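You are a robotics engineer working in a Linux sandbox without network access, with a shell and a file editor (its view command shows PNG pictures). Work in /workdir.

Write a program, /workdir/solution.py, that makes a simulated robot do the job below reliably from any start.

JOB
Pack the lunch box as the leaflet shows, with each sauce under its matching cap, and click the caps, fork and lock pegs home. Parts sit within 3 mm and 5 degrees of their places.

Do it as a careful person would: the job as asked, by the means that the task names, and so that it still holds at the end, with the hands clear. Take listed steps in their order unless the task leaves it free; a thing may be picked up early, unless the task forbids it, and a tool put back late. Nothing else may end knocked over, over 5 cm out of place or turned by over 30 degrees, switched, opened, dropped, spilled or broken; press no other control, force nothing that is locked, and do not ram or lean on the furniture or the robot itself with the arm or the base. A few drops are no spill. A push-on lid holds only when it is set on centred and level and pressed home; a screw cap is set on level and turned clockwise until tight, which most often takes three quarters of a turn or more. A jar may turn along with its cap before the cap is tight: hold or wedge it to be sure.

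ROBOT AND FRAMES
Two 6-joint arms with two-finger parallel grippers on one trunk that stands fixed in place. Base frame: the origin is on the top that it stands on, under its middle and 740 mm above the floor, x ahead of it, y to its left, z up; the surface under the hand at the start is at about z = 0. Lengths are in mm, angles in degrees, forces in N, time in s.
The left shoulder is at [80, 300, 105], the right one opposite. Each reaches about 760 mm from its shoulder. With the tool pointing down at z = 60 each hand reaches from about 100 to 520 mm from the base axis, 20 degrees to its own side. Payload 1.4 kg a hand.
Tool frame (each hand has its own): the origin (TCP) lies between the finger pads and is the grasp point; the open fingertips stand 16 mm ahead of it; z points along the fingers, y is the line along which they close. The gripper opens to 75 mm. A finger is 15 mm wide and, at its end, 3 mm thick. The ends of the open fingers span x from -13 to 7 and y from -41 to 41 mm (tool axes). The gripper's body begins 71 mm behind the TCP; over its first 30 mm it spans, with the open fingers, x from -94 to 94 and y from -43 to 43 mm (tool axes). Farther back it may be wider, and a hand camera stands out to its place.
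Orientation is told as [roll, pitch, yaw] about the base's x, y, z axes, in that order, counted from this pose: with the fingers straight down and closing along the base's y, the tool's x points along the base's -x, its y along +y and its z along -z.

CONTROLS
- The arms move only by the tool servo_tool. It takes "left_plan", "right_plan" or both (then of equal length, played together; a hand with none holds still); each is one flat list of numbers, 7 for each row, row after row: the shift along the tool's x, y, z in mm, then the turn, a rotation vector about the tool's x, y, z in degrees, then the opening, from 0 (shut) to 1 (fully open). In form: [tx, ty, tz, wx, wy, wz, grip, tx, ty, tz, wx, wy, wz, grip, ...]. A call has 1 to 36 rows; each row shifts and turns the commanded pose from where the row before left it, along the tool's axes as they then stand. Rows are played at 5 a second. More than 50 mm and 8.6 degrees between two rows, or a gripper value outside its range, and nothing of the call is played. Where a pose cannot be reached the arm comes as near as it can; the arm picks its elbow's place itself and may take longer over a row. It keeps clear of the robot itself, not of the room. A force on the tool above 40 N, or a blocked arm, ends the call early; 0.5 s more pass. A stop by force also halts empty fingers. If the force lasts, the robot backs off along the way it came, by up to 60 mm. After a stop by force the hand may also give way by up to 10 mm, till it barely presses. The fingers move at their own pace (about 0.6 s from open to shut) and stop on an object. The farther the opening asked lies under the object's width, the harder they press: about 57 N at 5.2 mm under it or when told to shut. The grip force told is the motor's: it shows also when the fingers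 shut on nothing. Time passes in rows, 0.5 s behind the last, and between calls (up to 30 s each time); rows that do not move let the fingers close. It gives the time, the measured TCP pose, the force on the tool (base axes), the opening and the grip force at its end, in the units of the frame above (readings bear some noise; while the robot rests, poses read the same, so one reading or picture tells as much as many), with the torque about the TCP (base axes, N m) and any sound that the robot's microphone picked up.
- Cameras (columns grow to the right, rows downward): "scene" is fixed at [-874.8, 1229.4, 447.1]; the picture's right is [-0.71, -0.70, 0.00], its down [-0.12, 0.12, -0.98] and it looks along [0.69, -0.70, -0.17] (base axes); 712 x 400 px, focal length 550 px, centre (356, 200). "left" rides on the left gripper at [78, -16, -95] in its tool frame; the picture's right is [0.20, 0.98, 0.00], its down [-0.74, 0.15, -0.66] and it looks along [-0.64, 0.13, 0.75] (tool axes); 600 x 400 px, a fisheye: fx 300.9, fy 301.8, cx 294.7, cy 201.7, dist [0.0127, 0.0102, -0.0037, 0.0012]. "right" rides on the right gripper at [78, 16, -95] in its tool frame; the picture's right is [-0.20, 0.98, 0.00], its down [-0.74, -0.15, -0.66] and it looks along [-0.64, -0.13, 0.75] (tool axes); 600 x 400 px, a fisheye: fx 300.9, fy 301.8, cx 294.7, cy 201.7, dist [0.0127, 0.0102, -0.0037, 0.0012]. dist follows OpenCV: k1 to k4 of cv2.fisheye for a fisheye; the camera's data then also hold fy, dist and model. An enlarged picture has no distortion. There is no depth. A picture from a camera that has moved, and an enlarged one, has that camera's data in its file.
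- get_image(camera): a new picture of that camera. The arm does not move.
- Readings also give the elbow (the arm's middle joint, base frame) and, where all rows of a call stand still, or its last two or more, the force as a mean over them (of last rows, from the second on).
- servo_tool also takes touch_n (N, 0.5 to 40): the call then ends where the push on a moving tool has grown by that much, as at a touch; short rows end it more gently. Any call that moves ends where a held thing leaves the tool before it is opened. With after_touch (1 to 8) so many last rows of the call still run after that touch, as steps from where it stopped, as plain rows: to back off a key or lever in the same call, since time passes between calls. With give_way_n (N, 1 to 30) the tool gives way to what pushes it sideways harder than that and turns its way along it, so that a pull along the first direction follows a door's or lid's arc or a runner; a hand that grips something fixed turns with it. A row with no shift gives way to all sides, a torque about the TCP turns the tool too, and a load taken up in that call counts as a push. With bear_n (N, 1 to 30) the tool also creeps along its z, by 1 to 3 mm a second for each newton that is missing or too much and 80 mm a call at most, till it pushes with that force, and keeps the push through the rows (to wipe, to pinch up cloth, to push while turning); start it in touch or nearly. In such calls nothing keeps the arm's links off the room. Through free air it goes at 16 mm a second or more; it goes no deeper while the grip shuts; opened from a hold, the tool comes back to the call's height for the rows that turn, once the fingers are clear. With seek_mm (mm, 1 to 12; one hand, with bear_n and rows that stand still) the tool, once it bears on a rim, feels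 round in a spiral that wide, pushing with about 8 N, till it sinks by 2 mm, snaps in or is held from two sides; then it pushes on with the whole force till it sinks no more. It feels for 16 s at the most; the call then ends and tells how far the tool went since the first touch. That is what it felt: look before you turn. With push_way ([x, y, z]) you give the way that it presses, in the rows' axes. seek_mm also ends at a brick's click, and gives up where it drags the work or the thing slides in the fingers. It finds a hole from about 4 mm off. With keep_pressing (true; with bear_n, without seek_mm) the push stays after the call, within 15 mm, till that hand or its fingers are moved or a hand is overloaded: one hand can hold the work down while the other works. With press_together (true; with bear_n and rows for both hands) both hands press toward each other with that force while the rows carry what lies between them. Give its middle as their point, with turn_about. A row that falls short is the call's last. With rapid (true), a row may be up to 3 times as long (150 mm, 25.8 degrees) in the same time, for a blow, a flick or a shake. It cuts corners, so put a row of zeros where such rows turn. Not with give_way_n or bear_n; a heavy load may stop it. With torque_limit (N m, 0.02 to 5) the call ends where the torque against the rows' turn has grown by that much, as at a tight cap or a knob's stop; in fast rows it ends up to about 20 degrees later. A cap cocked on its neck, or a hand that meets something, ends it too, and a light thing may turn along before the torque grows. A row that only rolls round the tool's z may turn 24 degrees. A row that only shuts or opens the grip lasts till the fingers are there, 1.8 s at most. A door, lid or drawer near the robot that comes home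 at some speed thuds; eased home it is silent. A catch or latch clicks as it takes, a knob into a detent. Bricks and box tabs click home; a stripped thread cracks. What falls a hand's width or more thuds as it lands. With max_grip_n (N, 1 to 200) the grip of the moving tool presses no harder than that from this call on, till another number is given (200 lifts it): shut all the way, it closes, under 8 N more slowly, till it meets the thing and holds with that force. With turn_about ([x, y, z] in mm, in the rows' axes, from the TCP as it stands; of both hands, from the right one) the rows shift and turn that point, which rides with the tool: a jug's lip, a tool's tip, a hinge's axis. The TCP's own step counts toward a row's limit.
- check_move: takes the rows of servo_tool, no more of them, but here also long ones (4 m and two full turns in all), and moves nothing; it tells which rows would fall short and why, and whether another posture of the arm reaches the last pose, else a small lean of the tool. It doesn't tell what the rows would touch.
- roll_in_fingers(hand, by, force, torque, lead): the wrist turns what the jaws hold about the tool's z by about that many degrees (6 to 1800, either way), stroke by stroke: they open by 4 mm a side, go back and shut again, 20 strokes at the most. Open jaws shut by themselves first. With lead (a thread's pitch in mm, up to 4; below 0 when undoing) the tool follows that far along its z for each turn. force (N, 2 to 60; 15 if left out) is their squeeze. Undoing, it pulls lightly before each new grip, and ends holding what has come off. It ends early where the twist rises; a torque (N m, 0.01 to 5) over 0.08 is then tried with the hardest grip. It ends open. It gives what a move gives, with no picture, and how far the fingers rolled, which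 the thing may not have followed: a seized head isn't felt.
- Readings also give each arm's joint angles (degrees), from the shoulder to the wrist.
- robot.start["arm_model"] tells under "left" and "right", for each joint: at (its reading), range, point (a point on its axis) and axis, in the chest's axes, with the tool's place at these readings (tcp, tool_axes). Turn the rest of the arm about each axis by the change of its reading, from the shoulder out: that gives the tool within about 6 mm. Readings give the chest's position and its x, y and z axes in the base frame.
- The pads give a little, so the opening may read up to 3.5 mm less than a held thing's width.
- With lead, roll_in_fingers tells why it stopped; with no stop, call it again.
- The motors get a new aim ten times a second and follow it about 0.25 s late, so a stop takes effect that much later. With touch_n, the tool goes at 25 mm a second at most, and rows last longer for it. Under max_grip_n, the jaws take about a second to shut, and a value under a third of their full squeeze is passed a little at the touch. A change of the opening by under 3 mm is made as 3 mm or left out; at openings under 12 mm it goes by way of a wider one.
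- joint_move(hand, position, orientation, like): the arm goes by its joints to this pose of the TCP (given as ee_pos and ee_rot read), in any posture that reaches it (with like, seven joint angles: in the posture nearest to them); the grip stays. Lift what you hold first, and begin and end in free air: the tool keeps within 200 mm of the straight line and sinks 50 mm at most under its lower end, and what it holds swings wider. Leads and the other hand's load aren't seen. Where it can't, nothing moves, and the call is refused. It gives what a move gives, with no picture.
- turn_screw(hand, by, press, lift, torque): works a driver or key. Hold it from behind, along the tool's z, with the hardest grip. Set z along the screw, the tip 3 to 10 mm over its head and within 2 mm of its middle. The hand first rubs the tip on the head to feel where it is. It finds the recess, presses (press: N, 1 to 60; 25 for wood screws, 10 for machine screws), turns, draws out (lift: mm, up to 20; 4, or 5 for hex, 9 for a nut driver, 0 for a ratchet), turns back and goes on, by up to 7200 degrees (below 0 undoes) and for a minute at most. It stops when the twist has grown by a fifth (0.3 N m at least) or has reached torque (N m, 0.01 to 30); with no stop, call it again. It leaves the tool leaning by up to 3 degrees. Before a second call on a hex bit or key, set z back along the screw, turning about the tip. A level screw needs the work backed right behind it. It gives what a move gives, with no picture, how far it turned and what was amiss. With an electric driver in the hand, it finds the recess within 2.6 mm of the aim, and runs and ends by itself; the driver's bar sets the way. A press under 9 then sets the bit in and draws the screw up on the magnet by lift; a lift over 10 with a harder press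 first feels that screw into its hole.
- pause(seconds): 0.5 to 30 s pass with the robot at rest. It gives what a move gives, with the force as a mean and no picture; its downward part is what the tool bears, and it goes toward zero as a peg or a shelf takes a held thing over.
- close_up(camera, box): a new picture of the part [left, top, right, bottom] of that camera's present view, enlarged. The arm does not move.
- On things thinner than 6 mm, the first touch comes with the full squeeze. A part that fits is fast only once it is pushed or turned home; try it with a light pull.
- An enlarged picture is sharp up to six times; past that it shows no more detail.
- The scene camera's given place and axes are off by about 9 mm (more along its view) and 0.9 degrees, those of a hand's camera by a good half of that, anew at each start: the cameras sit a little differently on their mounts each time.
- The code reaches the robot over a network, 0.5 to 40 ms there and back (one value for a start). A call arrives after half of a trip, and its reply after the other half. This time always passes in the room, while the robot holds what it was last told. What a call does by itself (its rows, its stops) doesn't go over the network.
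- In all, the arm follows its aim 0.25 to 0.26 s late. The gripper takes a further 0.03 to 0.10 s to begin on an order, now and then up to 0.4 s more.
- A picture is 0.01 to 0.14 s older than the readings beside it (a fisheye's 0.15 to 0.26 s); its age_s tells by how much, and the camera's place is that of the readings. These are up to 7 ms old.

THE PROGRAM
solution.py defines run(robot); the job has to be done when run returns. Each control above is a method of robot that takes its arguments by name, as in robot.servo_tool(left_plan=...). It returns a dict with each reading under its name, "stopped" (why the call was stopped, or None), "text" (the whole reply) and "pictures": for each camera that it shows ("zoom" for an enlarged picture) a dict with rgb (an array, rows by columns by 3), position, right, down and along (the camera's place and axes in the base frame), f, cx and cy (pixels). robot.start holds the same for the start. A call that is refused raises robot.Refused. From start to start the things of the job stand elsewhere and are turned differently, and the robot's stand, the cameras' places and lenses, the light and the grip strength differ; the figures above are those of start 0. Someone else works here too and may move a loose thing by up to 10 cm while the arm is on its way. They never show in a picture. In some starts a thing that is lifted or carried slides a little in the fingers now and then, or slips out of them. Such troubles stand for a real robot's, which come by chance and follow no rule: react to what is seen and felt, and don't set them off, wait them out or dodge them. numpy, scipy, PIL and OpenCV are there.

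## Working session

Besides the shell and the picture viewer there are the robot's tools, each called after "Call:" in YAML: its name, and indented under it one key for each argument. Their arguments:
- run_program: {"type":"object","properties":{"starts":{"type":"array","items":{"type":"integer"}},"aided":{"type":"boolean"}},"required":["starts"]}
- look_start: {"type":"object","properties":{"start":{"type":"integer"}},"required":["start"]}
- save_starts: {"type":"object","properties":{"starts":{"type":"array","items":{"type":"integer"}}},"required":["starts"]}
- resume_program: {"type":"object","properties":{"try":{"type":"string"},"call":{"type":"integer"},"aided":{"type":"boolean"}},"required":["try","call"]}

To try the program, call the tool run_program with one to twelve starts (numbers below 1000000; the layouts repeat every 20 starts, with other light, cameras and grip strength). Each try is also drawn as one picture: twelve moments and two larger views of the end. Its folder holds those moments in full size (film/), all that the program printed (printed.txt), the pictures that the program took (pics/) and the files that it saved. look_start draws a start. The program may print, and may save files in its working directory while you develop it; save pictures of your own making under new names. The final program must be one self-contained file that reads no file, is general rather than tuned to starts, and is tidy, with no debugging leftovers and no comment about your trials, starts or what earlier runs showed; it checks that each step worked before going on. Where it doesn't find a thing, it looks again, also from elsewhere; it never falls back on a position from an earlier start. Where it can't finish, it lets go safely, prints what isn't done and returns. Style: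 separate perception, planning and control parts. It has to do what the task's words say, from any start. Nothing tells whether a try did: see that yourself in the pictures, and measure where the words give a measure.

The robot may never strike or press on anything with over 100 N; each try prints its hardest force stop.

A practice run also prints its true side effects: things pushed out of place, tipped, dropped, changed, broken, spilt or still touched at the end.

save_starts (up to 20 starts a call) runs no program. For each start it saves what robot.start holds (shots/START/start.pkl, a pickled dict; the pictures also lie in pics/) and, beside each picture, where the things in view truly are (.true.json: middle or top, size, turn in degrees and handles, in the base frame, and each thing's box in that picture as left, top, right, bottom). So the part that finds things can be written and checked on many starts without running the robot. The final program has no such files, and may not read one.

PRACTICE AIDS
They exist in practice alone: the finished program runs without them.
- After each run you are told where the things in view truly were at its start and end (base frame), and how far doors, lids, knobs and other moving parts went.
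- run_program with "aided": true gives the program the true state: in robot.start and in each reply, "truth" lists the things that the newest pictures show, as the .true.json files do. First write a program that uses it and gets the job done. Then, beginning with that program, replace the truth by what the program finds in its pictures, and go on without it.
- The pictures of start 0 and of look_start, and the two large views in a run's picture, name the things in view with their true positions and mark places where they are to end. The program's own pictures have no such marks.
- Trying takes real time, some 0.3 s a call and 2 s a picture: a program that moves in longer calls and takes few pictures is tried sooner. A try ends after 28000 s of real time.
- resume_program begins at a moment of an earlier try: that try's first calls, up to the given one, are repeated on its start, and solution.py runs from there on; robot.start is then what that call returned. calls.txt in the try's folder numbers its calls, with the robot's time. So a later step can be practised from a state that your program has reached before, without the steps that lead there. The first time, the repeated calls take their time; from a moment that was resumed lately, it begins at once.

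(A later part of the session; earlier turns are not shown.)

View /workdir/pics/m1.png

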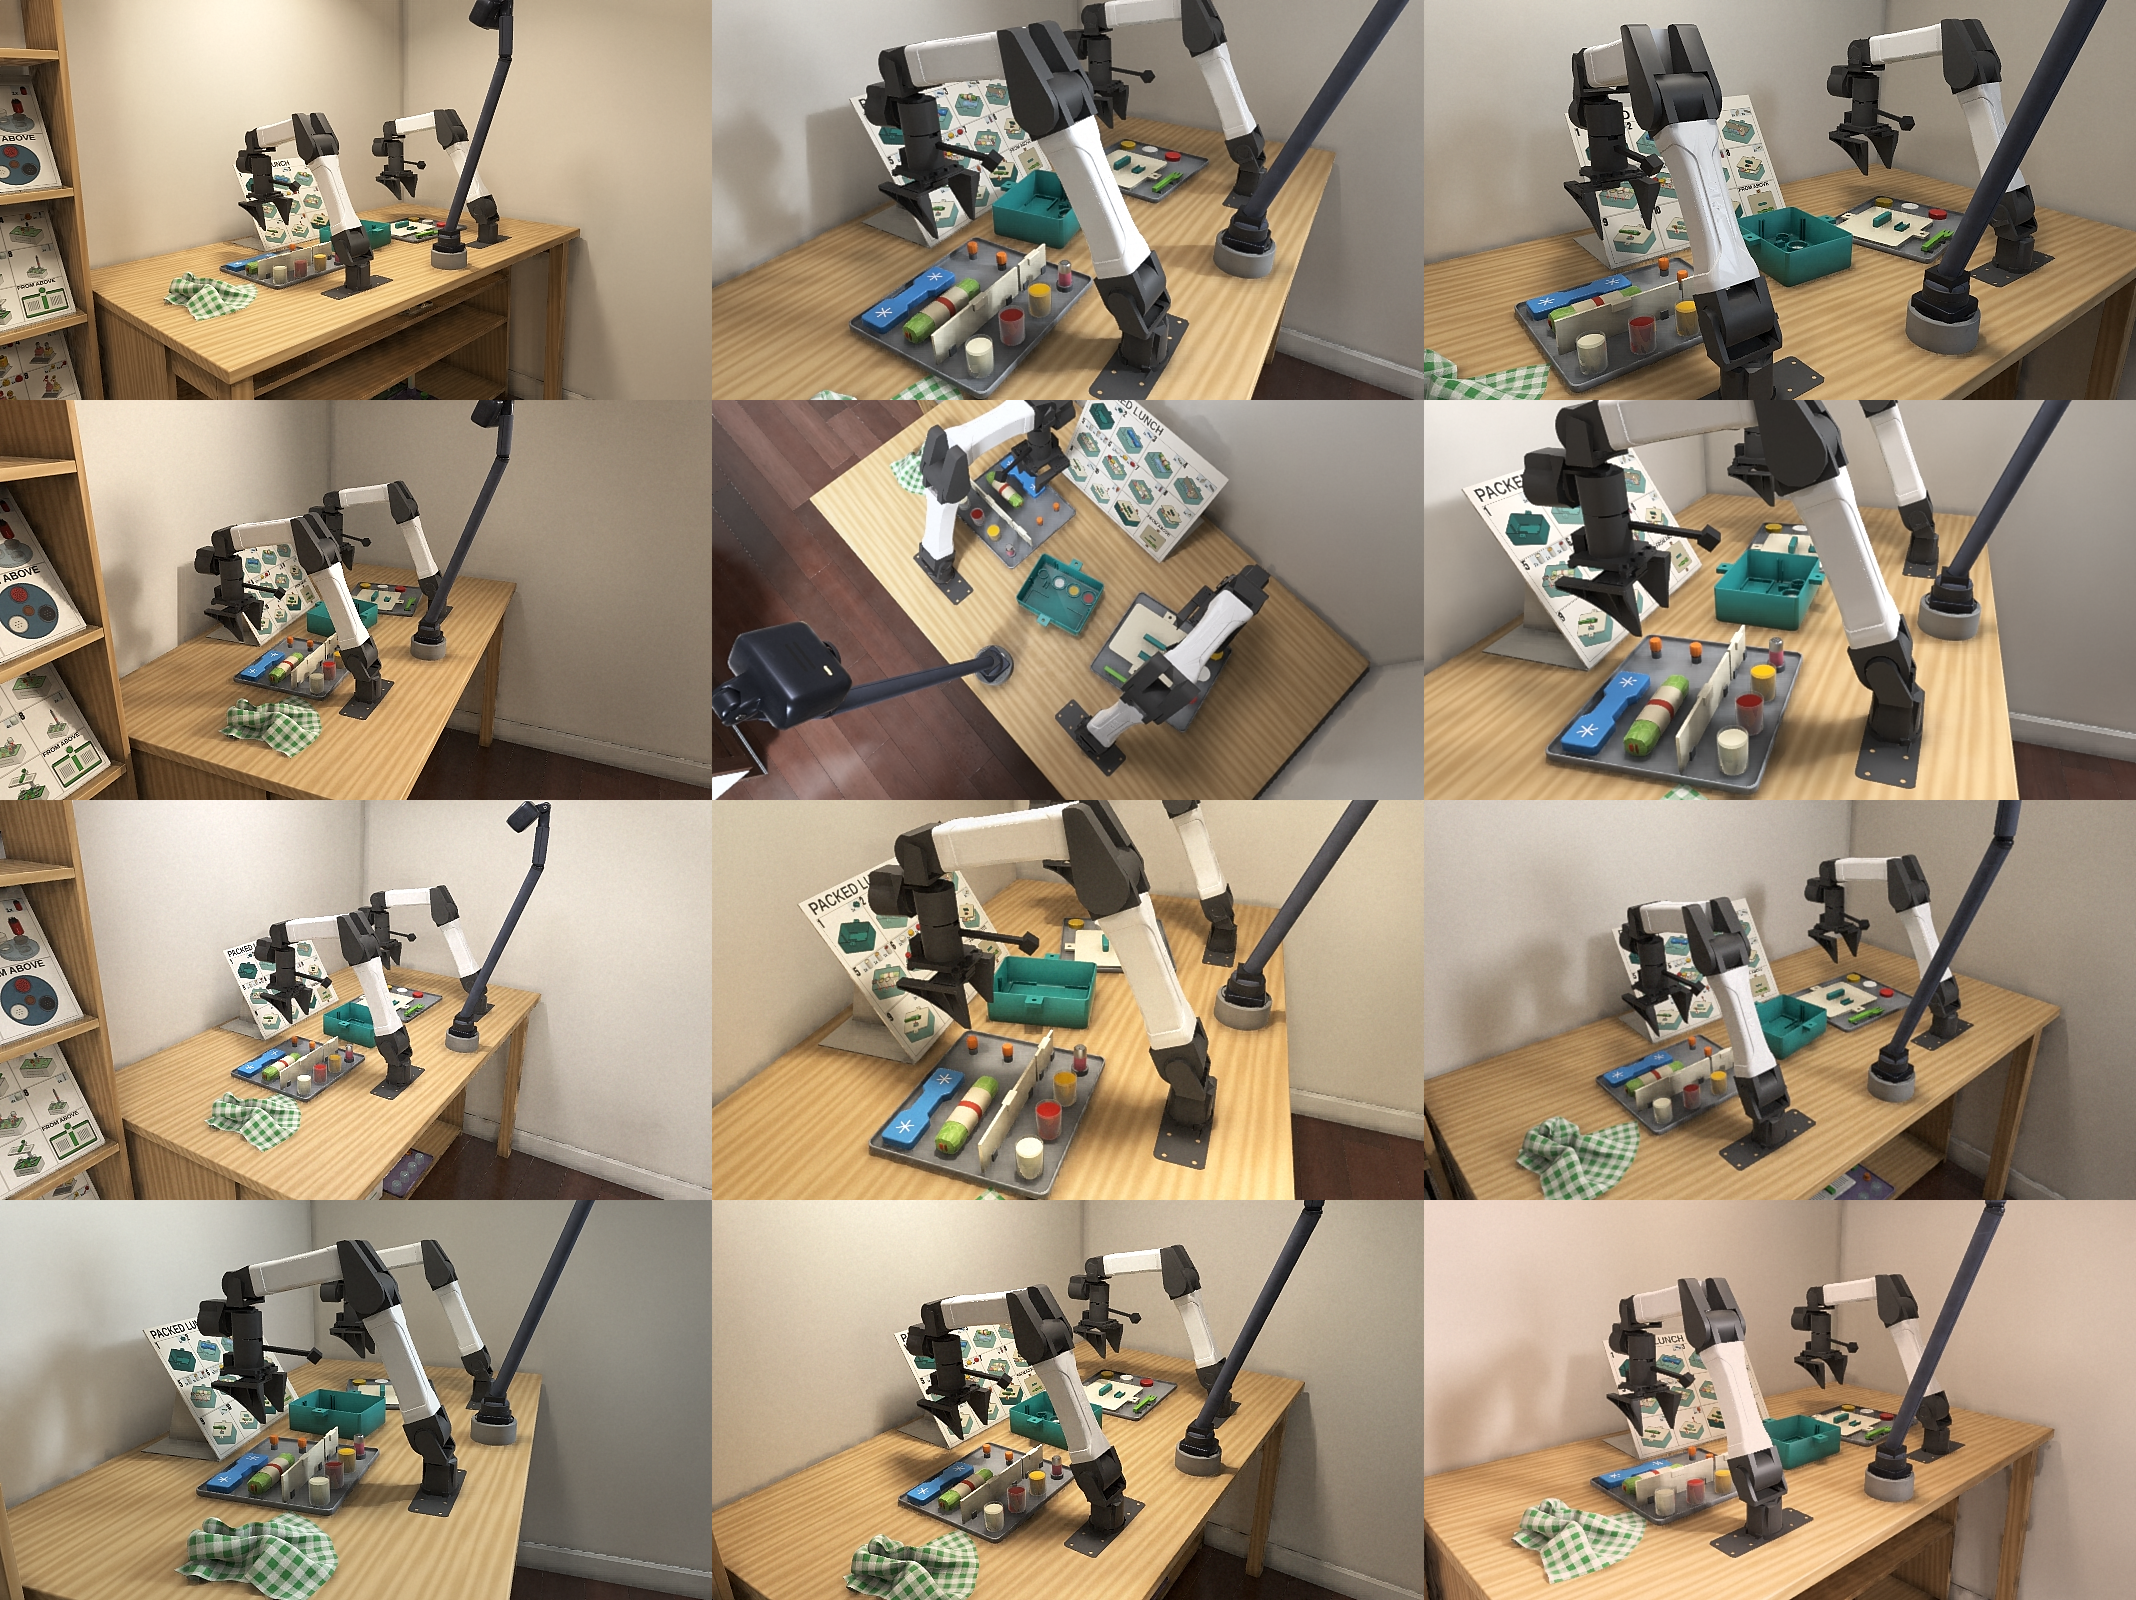

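```bash
cd /workdir; python3 -c "
from PIL import Image
W=Image.new('RGB',(712*3,400*3))
for i in range(12,20):
    j=i-12
    W.paste(Image.open(f'/workdir/shots/{i}/pics/000_scene.png'),(712*(j%3),400*(j//3)))
W.save('/workdir/pics/m1.png')
"
cat > solution.py <<'EOF'
def run(robot):
    for box in ([350,0,530,160],[370,0,460,60],[410,10,520,90],[350,40,450,110],[400,70,510,165],[295,145,405,245],[235,40,370,175],[370,185,510,330]):
        r = robot.close_up(camera="scene", box=box)
        p = r["pictures"]["zoom"]
        print(box, {k:(v if k!='rgb' else v.shape) for k,v in p.items()})
    print(r["text"])
    print(r.get("truth"))
    print(dir(robot))
EOF
```

```text
(no output)
```

Call:
run_program:
  starts: [4]
  aided: true

```text
start 4: the program ran to its end; ended at 0 s after 8 calls; force stops 0; side effects: none; picture: runs/003_start4/film.png
truly, at the start (base frame, mm): lunch box middle [254.0, 19.0, 33.0], turned 108.0 degrees; ice pack middle [427.0, 372.0, 12.0], turned -89.0 degrees; rolled lettuce wrap middle [357.0, 371.0, 20.0], turned -89.0 degrees; long divider middle [297.0, 358.0, 30.0], turned -89.0 degrees; short divider middle [298.0, 223.0, 30.0], turned -89.0 degrees; ketchup pot middle [242.0, 353.0, 26.0], turned -89.0 degrees; mustard pot middle [243.0, 283.0, 26.0], turned -89.0 degrees; mayo pot middle [241.0, 423.0, 26.0], turned -89.0 degrees; mini shaker middle [241.0, 213.0, 29.0], turned -89.0 degrees; lunch box lid middle [345.0, -245.0, 20.0], turned -78.0 degrees; red pot cap middle [316.0, -400.0, 10.0], turned -78.0 degrees; yellow pot cap middle [449.0, -371.0, 10.0], turned -78.0 degrees; white pot cap middle [383.0, -385.0, 10.0], turned -78.0 degrees; lunch fork middle [222.0, -263.0, 17.0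], turned -78.0 degrees; lock peg middle [428.0, 225.0, 19.0], turned -89.0 degrees; lock peg middle [363.0, 224.0, 19.0], turned -89.0 degrees
truly, at the end (base frame, mm): lunch box middle [254.0, 19.0, 33.0], turned 108.0 degrees; ice pack middle [427.0, 372.0, 12.0], turned -89.0 degrees; rolled lettuce wrap middle [357.0, 371.0, 20.0], turned -89.0 degrees; long divider middle [297.0, 358.0, 30.0], turned -89.0 degrees; short divider middle [298.0, 223.0, 30.0], turned -89.0 degrees; ketchup pot middle [242.0, 353.0, 26.0], turned -89.0 degrees; mustard pot middle [243.0, 283.0, 26.0], turned -89.0 degrees; mayo pot middle [241.0, 423.0, 26.0], turned -89.0 degrees; mini shaker middle [241.0, 213.0, 29.0], turned -89.0 degrees; lunch box lid middle [345.0, -245.0, 20.0], turned -78.0 degrees; red pot cap middle [316.0, -400.0, 10.0], turned -78.0 degrees; yellow pot cap middle [449.0, -371.0, 10.0], turned -78.0 degrees; white pot cap middle [383.0, -385.0, 10.0], turned -78.0 degrees; lunch fork middle [222.0, -263.0, 17.0], turned -78.0 degrees; lock peg middle [428.0, 225.0, 19.0], turned -89.0 degrees; lock peg middle [363.0, 224.0, 19.0], turned -89.0 degrees
: [427.0, 372.0, 12.0], 'size': [156.0, 48.0, 16.0], 'yaw': -89.0, 'tilt': 0, 'foot_top_z': [4.0, 20.0]}, {'name': 'rolled lettuce wrap', 'centre': [357.0, 371.0, 20.0], 'size': [140.0, 36.0, 32.0], 'yaw': -89.0, 'tilt': 0, 'foot_top_z': [4.0, 36.0]}, {'name': 'long divider', 'centre': [297.0, 358.0, 30.0], 'size': [182.0, 12.0, 52.0], 'yaw': -89.0, 'tilt': 0, 'foot_top_z': [4.0, 57.0]}, {'name': 'short divider', 'centre': [298.0, 223.0, 30.0], 'size': [73.0, 12.0, 52.0], 'yaw': -89.0, 'tilt': 0, 'foot_top_z': [4.0, 56.0]}, {'name': 'ketchup pot', 'centre': [242.0, 353.0, 26.0], 'size': [36.0, 36.0,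 44.0], 'yaw': -89.0, 'tilt': 0, 'foot_top_z': [4.0, 48.0]}, {'name': 'mustard pot', 'centre': [243.0, 283.0, 26.0], 'size': [36.0, 36.0, 44.0], 'yaw': -89.0, 'tilt': 0, 'foot_top_z': [4.0, 48.0]}, {'name': 'mayo pot', 'centre': [241.0, 423.0, 26.0], 'size': [36.0, 36.0, 44.0], 'yaw': -89.0, 'tilt': 0, 'foot_top_z': [4.0, 48.0]}, {'name': 'mini shaker', 'centre': [241.0, 213.0, 29.0], 'size': [21.0, 21.0, 49.0], 'yaw': -89.0, 'tilt': 0, 'foot_top_z': [4.0, 53.0]}, {'name': 'lunch box lid', 'centre': [345.0, -245.0, 20.0], 'size': [190.0, 198.0, 31.0], 'yaw': -78.0, 'tilt': 0, 'foot_top_z': [4.0, 35.0]}, {'name': 'red pot cap', 'centre': [316.0, -400.0, 10.0], 'size': [41.0, 41.0, 12.0], 'yaw': -78.0, 'tilt': 0, 'foot_top_z': [4.0, 16.0]}, {'name': 'yellow pot cap', 'centre': [449.0, -371.0, 10.0], 'size': [41.0, 41.0, 12.0], 'yaw': -78.0, 'tilt': 0, 'foot_top_z': [4.0, 16.0]}, {'name': 'white pot cap', 'centre': [383.0, -385.0, 10.0], 'size': [41.0, 41.0, 12.0], 'yaw': -78.0, 'tilt': 0, 'foot_top_z': [4.0, 16.0]}, {'name': 'lunch fork', 'centre': [222.0, -263.0, 17.0], 'size': [128.0, 24.0, 11.0], 'yaw': -78.0, 'tilt': 0, 'foot_top_z': [11.0, 22.0]}, {'name': 'lock peg', 'centre': [428.0, 225.0, 19.0], 'size': [18.0, 18.0, 30.0], 'yaw': -89.0, 'tilt': 0, 'foot_top_z': [4.0, 34.0]}, {'name': 'lock peg', 'centre': [363.0, 224.0, 19.0], 'size': [18.0, 18.0, 30.0], 'yaw': -89.0, 'tilt': 0, 'foot_top_z': [4.0, 34.0]}]
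['Refused', '__class__', '__delattr__', '__dict__', '__dir__', '__doc__', '__eq__', '__firstlineno__', '__format__', '__ge__', '__getattr__', '__getattribute__', '__getstate__', '__gt__', '__hash__', '__init__', '__init_subclass__', '__le__', '__lt__', '__module__', '__ne__', '__new__', '__reduce__', '__reduce_ex__', '__repr__', '__setattr__', '__sizeof__', '__static_attributes__', '__str__', '__subclasshook__', '__weakref__', '_answer', '_n', 'start']
```

View /workdir/pics/m1.png

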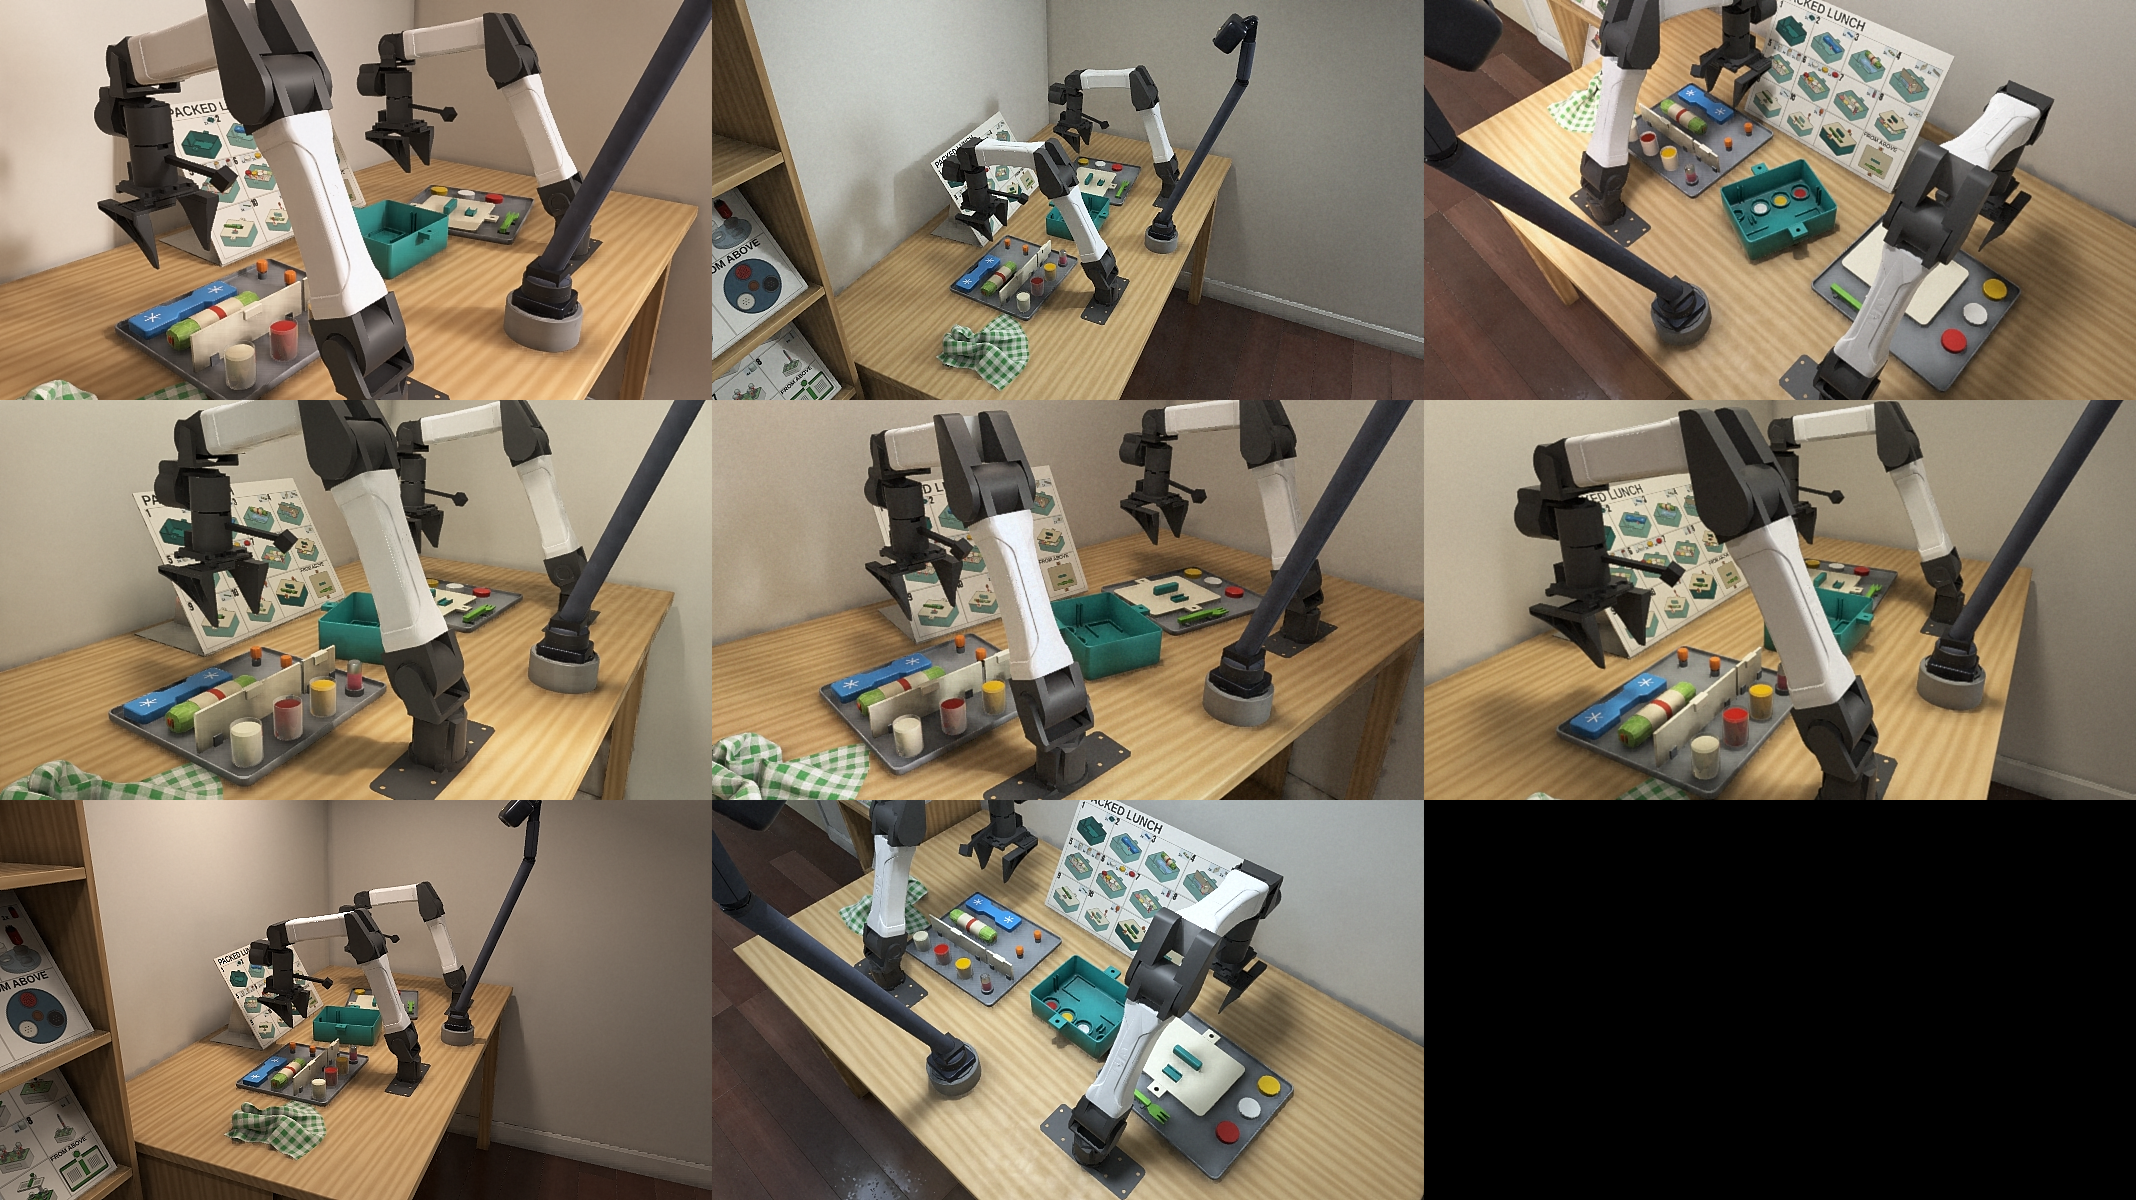

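```bash
cd /workdir; ls -R runs/003_start4; head -c 3000 runs/003_start4/printed.txt; cat runs/003_start4/calls.txt
```

```text
runs/003_start4:
calls.txt
film
film.png
pics
printed.txt
solution.py

runs/003_start4/film:
00_0s.png
01_0s.png
02_0s.png
03_0s.png
04_0s.png
05_0s.png
06_0s.png
07_0s.png
08_0s.png
09_0s.png
10_0s.png
11_0s.png

runs/003_start4/pics:
000_left.json
000_left.png
000_right.json
000_right.png
000_scene.json
000_scene.png
001_zoom.json
001_zoom.png
002_zoom.json
002_zoom.png
003_zoom.json
003_zoom.png
004_zoom.json
004_zoom.png
005_zoom.json
005_zoom.png
006_zoom.json
006_zoom.png
007_zoom.json
007_zoom.png
008_zoom.json
008_zoom.png
[350, 0, 530, 160] {'position': array([  67.1, -214.1, 1069.7]), 'right': array([ 0.7315, -0.6819,  0.    ]), 'down': array([-0.6554, -0.7031, -0.2758]), 'along': array([ 0.1881,  0.2018, -0.9612]), 'f': 1010.6, 'cx': 146.0, 'cy': 500.0, 'age_s': 0.041, 'rgb': (400, 712, 3)}
[370, 0, 460, 60] {'position': array([  67.1, -214.1, 1069.7]), 'right': array([ 0.7315, -0.6819,  0.    ]), 'down': array([-0.6554, -0.7031, -0.2758]), 'along': array([ 0.1881,  0.2018, -0.9612]), 'f': 2695.0, 'cx': -37.3, 'cy': 1333.3, 'age_s': 0.038, 'rgb': (400, 712, 3)}
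[410, 10, 520, 90] {'position': array([  67.1, -214.1, 1069.7]), 'right': array([ 0.7315, -0.6819,  0.    ]), 'down': array([-0.6554, -0.7031, -0.2758]), 'along': array([ 0.1881,  0.2018, -0.9612]), 'f': 2021.2, 'cx': -189.0, 'cy': 950.0, 'age_s': 0.035, 'rgb': (400, 712, 3)}
[350, 40, 450, 110] {'position': array([  67.1, -214.1, 1069.7]), 'right': array([ 0.7315, -0.6819,  0.    ]), 'down': array([-0.6554, -0.7031, -0.2758]), 'along': array([ 0.1881,  0.2018, -0.9612]), 'f': 2310.0, 'cx': 104.6, 'cy': 914.3, 'age_s': 0.021, 'rgb': (400, 712, 3)}
[400, 70, 510, 165] {'position': array([  67.1, -214.1, 1069.7]), 'right': array([ 0.7315, -0.6819,  0.    ]), 'down': array([-0.6554, -0.7031, -0.2758]), 'along': array([ 0.1881,  0.2018, -0.9612]), 'f': 1702.1, 'cx': -60.8, 'cy': 547.4, 'age_s': 0.018, 'rgb': (400, 712, 3)}
[295, 145, 405, 245] {'position': array([  67.1, -214.1, 1069.7]), 'right': array([ 0.7315, -0.6819,  0.    ]), 'down': array([-0.6554, -0.7031, -0.2758]), 'along': array([ 0.1881,  0.2018, -0.9612]), 'f': 1617.0, 'cx': 380.0, 'cy': 220.0, 'age_s': 0.028, 'rgb': (400, 712, 3)}
[235, 40, 370, 175] {'position': array([  67.1, -214.1, 1069.7]), 'right': array([ 0.7315, -0.6819,  0.    ]), 'down': array([-0.6554, -0.7031, -0.2758]), 'along': array([ 0.1881,  0.2018, -0.9612]), 'f': 1197.8, 'cx': 514.5, 'cy': 474.1, 'age_s': 0.034, 'rgb': (400, 712, 3)}
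[370, 185, 510, 330] {'position': array([  67.1, -214.1, 1069.7]), 'right': array([ 0.7315, -0.6819,  0.    ]), 'down': array([-0.6554, -0.7031, -0.2758]), 'along': array([ 0.1881,  0.2018, -0.9612]), 'f': 1115.2, 'cx': 124.3, 'cy': 41.4, 'age_s': 0.031, 'rgb': (400, 712, 3)}
2.76 times; it has an f, cx and cy of its own
[{'name': 'lunch box', 'centre': [254.0, 19.0, 33.0], 'size': [190.0, 198.0, 66.0], 'yaw': 108.0, 'tilt': 0, 'foot_top_z': [0.0, 66.0]}, {'name': 'ice pack', 'centre': [427.0, 372.0, 12.0], 'size': [156.0, 48.0, 16.0], 'yaw': -89.0, 'tilt': 0, 'foot_top_z': [4.0, 20.0]}, {'name': 'rolled lettuce wrap', 'centre': [357.0, 371.0, 20.0], 'size': [140.0, 36.0, 32.0], 'yaw': -89.0, 'tilt': 0, 'foot_top_z': [4.0, 36.0]}, {'name': 'long divider', 'centre': [297.0, 358.0, 30.0], 'size': [182.0, 12.0, 52.0], 'yaw': -89.0, 'tilt': 0, 'foot_top_z': [4.0, 57.0]}, {'name': 'short divider', 'centre': [298.0, 223.0, 30.0], 'size': [73.0, 12.0, 52.0], 'yaw': -89.0, 'tilt': 0, 'foot_top_z': [4.0, 56.0]}, {'name': 'ketchup pot', 'centre': [242.0, 31 0.0 s close_up
2 0.1 s close_up
3 0.1 s close_up
4 0.1 s close_up
5 0.1 s close_up
6 0.2 s close_up
7 0.2 s close_up
8 0.2 s close_up
```

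View /workdir/runs/003_start4/pics/001_zoom.png

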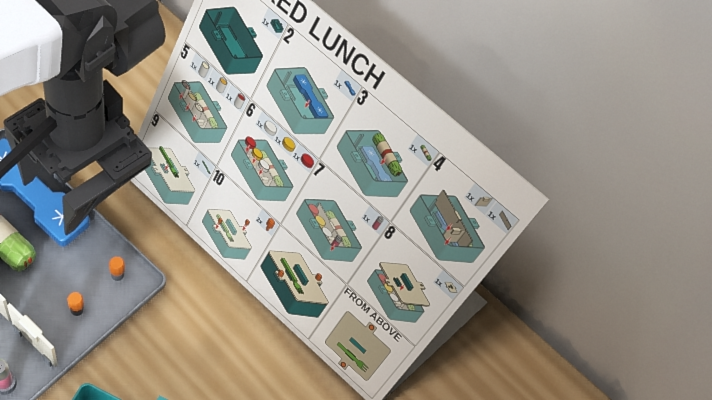

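View /workdir/runs/003_start4/pics/006_zoom.png

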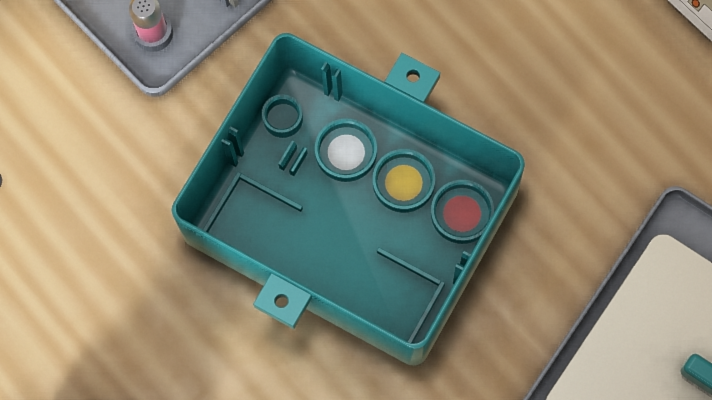

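View /workdir/runs/003_start4/film.png

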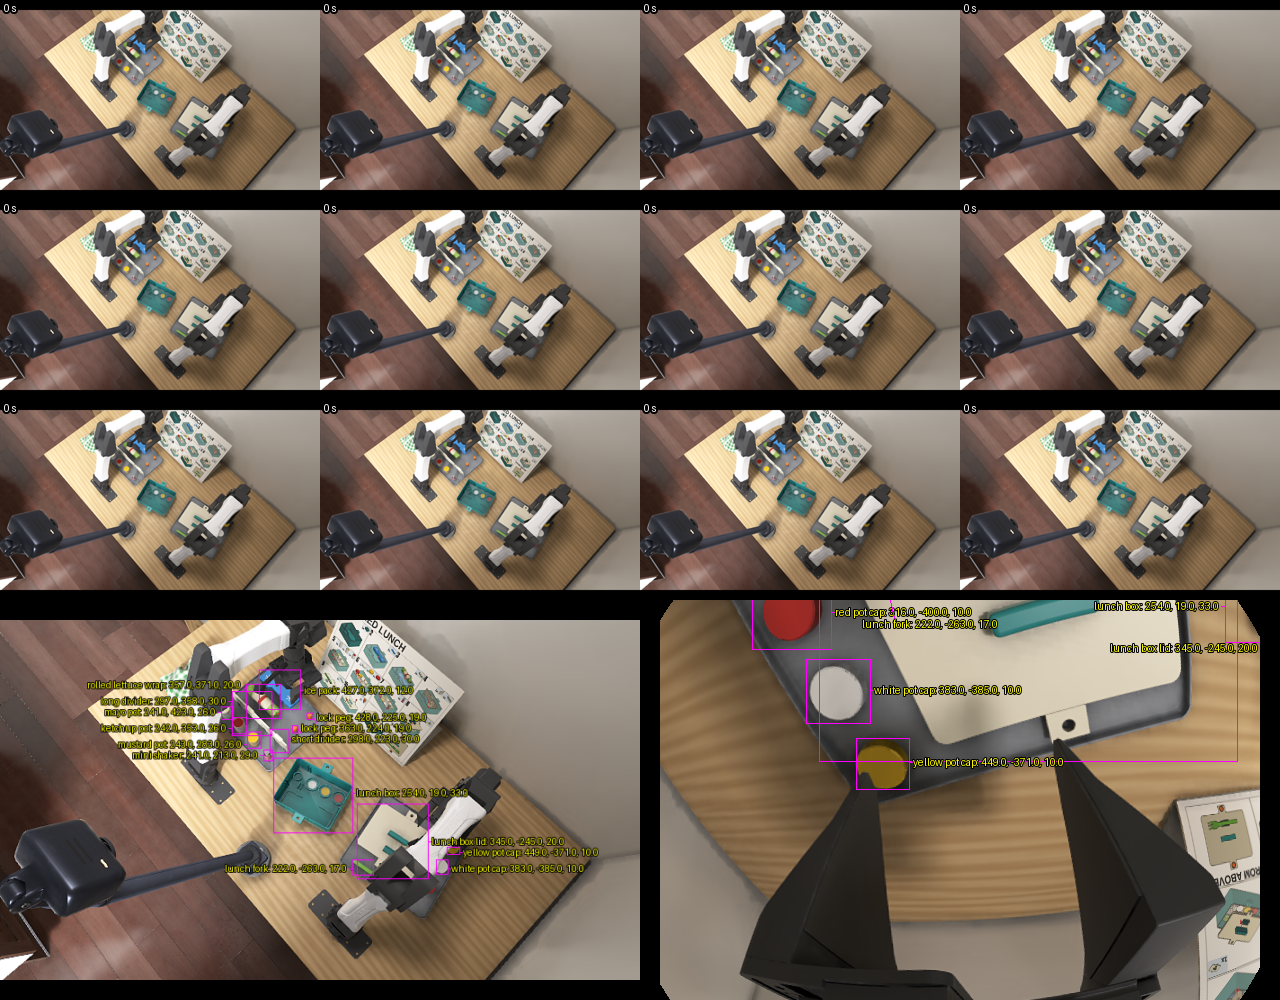

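```bash
mkdir -p /workdir/dev; cd /workdir; cat > dev/base.py <<'EOF'
import numpy as np, pickle
from scipy.spatial.transform import Rotation as Rot
R0 = np.diag([-1.0, 1.0, -1.0])
def rpy_to_R(rpy):
    return Rot.from_euler("xyz", rpy, degrees=True).as_matrix() @ R0
def R_to_rpy(R):
    return Rot.from_matrix(R @ R0).as_euler("xyz", degrees=True)
LOG=[]
class Rec:
    def __init__(s, robot):
        s.r=robot; s.last=robot.start; s.grip={'left':1.0,'right':1.0}
        LOG.append(('start',{},robot.start))
    def call(s,name,**kw):
        r=getattr(s.r,name)(**kw)
        LOG.append((name,kw,r))
        if 'left_ee_pos' in r or 'right_ee_pos' in r: s.last={**s.last,**r}
        return r
    def pose(s,h):
        return np.array(s.last[h+'_ee_pos']), rpy_to_R(s.last[h+'_ee_rot'])
    def rel(s,h,dp,dR=np.eye(3),step=40,astep=8,hold=0,grip=None,**kw):
        p,R=s.pose(h)
        if grip is not None: s.grip[h]=grip
        rv=Rot.from_matrix(dR).as_rotvec()
        n=max(1,int(np.ceil(max(np.linalg.norm(dp)/step,np.degrees(np.linalg.norm(rv))/astep))))
        rows=[]
        for i in range(n):
            Ri=Rot.from_rotvec(rv*i/n).as_matrix()@R
            rows+=list(Ri.T@np.array(dp)/n)+list(np.degrees(Ri.T@rv/n))+[s.grip[h]]
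        rows+=[0,0,0,0,0,0,s.grip[h]]*hold
        return s.call('servo_tool',**{h+'_plan':[float(x) for x in rows]},**kw)
    def goto(s,h,p1,rpy,**kw):
        p,R=s.pose(h)
        return s.rel(h,np.array(p1)-p,rpy_to_R(rpy)@R.T,**kw)
    def show(s,h,tag=''):
        l=s.last
        print(tag,h,l['time_s'],l[h+'_ee_pos'],l[h+'_ee_rot'],'F',l[h+'_force'],'w',l[h+'_width'],'q',l[h+'_joint angles'],l['stopped'])
def dump():
    pickle.dump(LOG,open('log.pkl','wb'))
EOF
cat dev/base.py > solution.py; cat >> solution.py <<'EOF'
def run(robot):
    s=Rec(robot)
    h='left'
    s.show(h)
    for i in range(3):
        r=s.rel(h,[0,0,0]); s.show(h,'zero')
    print(r['text']); print(list(r['pictures']))
    s.rel(h,[0,0,50]); s.show(h,'up50')
    s.rel(h,[0,0,0]); s.show(h,'zero')
    s.goto(h,[300,120,270],[0,-30,-10]); s.show(h,'goto')
    s.goto(h,[330,100,270],[0,-35,-10]); s.show(h,'goto')
    s.call('get_image',camera='left')
    s.call('get_image',camera='scene')
    for y in (0,70,140):
        for x in (150,250,350):
            s.call('close_up',camera='left',box=[x,y,x+120,y+80])
    dump()
EOF
```

```text
(no output)
```

Call:
run_program:
  starts: [4]
  aided: true

```text
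start 4: the program ran to its end; ended at 7 s after 18 calls; force stops 0; side effects: none; picture: runs/004_start4/film.png
truly, at the start (base frame, mm): lunch box middle [254.0, 19.0, 33.0], turned 108.0 degrees; ice pack middle [427.0, 372.0, 12.0], turned -89.0 degrees; rolled lettuce wrap middle [357.0, 371.0, 20.0], turned -89.0 degrees; long divider middle [297.0, 358.0, 30.0], turned -89.0 degrees; short divider middle [298.0, 223.0, 30.0], turned -89.0 degrees; ketchup pot middle [242.0, 353.0, 26.0], turned -89.0 degrees; mustard pot middle [243.0, 283.0, 26.0], turned -89.0 degrees; mayo pot middle [241.0, 423.0, 26.0], turned -89.0 degrees; mini shaker middle [241.0, 213.0, 29.0], turned -89.0 degrees; lunch box lid middle [345.0, -245.0, 20.0], turned -78.0 degrees; red pot cap middle [316.0, -400.0, 10.0], turned -78.0 degrees; yellow pot cap middle [449.0, -371.0, 10.0], turned -78.0 degrees; white pot cap middle [383.0, -385.0, 10.0], turned -78.0 degrees; lunch fork middle [222.0, -263.0, 17.0], turned -78.0 degrees; lock peg middle [428.0, 225.0, 19.0], turned -89.0 degrees; lock peg middle [363.0, 224.0, 19.0], turned -89.0 degrees
truly, at the end (base frame, mm): lunch box middle [254.0, 19.0, 33.0], turned 108.0 degrees; ice pack middle [427.0, 372.0, 12.0], turned -89.0 degrees; rolled lettuce wrap middle [357.0, 371.0, 20.0], turned -89.0 degrees; long divider middle [297.0, 358.0, 30.0], turned -89.0 degrees; short divider middle [298.0, 223.0, 30.0], turned -89.0 degrees; ketchup pot middle [242.0, 353.0, 26.0], turned -89.0 degrees; mustard pot middle [243.0, 283.0, 26.0], turned -89.0 degrees; mayo pot middle [241.0, 423.0, 26.0], turned -89.0 degrees; mini shaker middle [241.0, 213.0, 29.0], turned -89.0 degrees; lunch box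 lid middle [345.0, -245.0, 20.0], turned -78.0 degrees; red pot cap middle [316.0, -400.0, 10.0], turned -78.0 degrees; yellow pot cap middle [449.0, -371.0, 10.0], turned -78.0 degrees; white pot cap middle [383.0, -385.0, 10.0], turned -78.0 degrees; lunch fork middle [222.0, -263.0, 17.0], turned -78.0 degrees; lock peg middle [428.0, 225.0, 19.0], turned -89.0 degrees; lock peg middle [363.0, 224.0, 19.0], turned -89.0 degrees
 left 0.0 [397.1, 296.6, 115.6] [-0.2, 0.8, 0.2] F [-0.1, -0.7, -0.4] w 75.0 q [0.4, 25.2, 0.0, 76.0, 79.6, 89.8, 0.6] None
zero left 0.7 [397.2, 296.4, 115.6] [-0.2, 0.8, 0.2] F [0.0, -0.3, 0.4] w 75.0 q [0.4, 25.2, 0.0, 76.0, 79.6, 89.8, 0.6] None
zero left 1.5 [397.2, 296.4, 115.6] [-0.2, 0.8, 0.2] F [0.0, -0.8, 0.5] w 75.0 q [0.4, 25.2, 0.0, 76.0, 79.6, 89.8, 0.6] None
zero left 2.2 [397.2, 296.4, 115.6] [-0.2, 0.8, 0.2] F [0.3, 0.3, 0.0] w 75.0 q [0.4, 25.2, 0.0, 76.0, 79.6, 89.8, 0.6] None
time_s: 2.2
left_ee_pos: [397.2, 296.4, 115.6]
left_ee_rot: [-0.2, 0.8, 0.2]
left_force: [0.3, 0.3, 0.0]
left_mean force: [0.04, -0.14, 0.06]
left_wrist_torque: [0.01, -0.01, 0.02]
left_width: 75.0
left_finger_force: 0.1
left_joint angles: [0.4, 25.2, 0.0, 76.0, 79.6, 89.8, 0.6]
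left_elbow: [193.1, 299.0, 343.9]
right_ee_pos: [396.8, -295.8, 120.9]
right_ee_rot: [0.4, 1.8, -0.1]
right_force: [-0.7, 0.9, 0.0]
right_mean force: [-0.15, 0.24, 0.05]
right_wrist_torque: [-0.02, 0.01, -0.01]
right_width: 75.0
right_finger_force: 0.0
right_joint angles: [0.4, 26.3, 0.0, 73.4, 82.1, 89.6, 0.6]
right_elbow: [197.0, -299.0, 342.1]
left joints allow a turn about the tool's z of: [120.0, -120.0]
chest position: [0.1, -0.1, 105.1]
chest axes: [[1.0, 0.0, 0.0], [0.0, 1.0, 0.0], [0.0, 0.0, 1.0]]
[]
up50 left 3.1 [396.5, 296.3, 152.4] [-0.2, 0.2, 0.2] F [-1.0, -0.1, -0.4] w 75.0 q [0.5, 25.6, 0.0, 66.8, 87.7, 89.8, 0.6] None
zero left 3.8 [396.6, 296.3, 152.4] [-0.2, 0.2, 0.2] F [-2.1, 0.0, -0.6] w 75.0 q [0.5, 25.6, 0.0, 66.8, 87.7, 89.8, 0.7] None
goto left 5.5 [298.1, 116.4, 265.2] [0.1, -29.0, -10.2] F [0.0, 0.4, -1.3] w 75.0 q [41.9, -0.8, 0.0, 73.6, 82.0, 104.8, 28.4] None
goto left 6.2 [326.2, 102.9, 272.3] [-0.2, -34.9, -9.4] F [-1.0, 1.3, -0.8] w 75.0 q [41.9, 1.1, 0.0, 72.0, 76.3, 107.7, 27.6] None
```

```bash
cd /workdir; ls runs/004_start4 runs/004_start4/pics | grep -v json; cat > dev/mont.py <<'EOF'
import sys
from PIL import Image, ImageDraw
def mont(files,cols,out,scale=1.0,rot=False,label=True):
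    ims=[Image.open(f).convert('RGB') for f in files]
    if rot: ims=[i.rotate(180) for i in ims]
    w=int(max(i.width for i in ims)*scale);h=int(max(i.height for i in ims)*scale)
    rows=(len(ims)+cols-1)//cols
    W=Image.new('RGB',(w*cols,h*rows))
    for k,i in enumerate(ims):
        i=i.resize((int(i.width*scale),int(i.height*scale)),Image.LANCZOS)
        if label: ImageDraw.Draw(i).text((3,3),files[k].split('/')[-1],fill=(255,0,255))
        W.paste(i,(w*(k%cols),h*(k//cols)))
    W.save(out)
if __name__=='__main__':
    a=sys.argv[1:]
    rot='-r' in a; a=[x for x in a if x!='-r']
    mont(a[3:],int(a[1]),a[0],float(a[2]),rot)
EOF
python3 dev/mont.py pics/m.png 3 1 -r $(ls runs/004_start4/pics/*_zoom.png | tac) runs/004_start4/pics/0[01][1-9]_left.png
```

```text
runs/004_start4:
calls.txt
film
film.png
log.pkl
pics
printed.txt
solution.py

runs/004_start4/pics:
000_left.png
000_right.png
000_scene.png
009_left.png
010_scene.png
011_zoom.png
012_zoom.png
013_zoom.png
014_zoom.png
015_zoom.png
016_zoom.png
017_zoom.png
018_zoom.png
019_zoom.png
```

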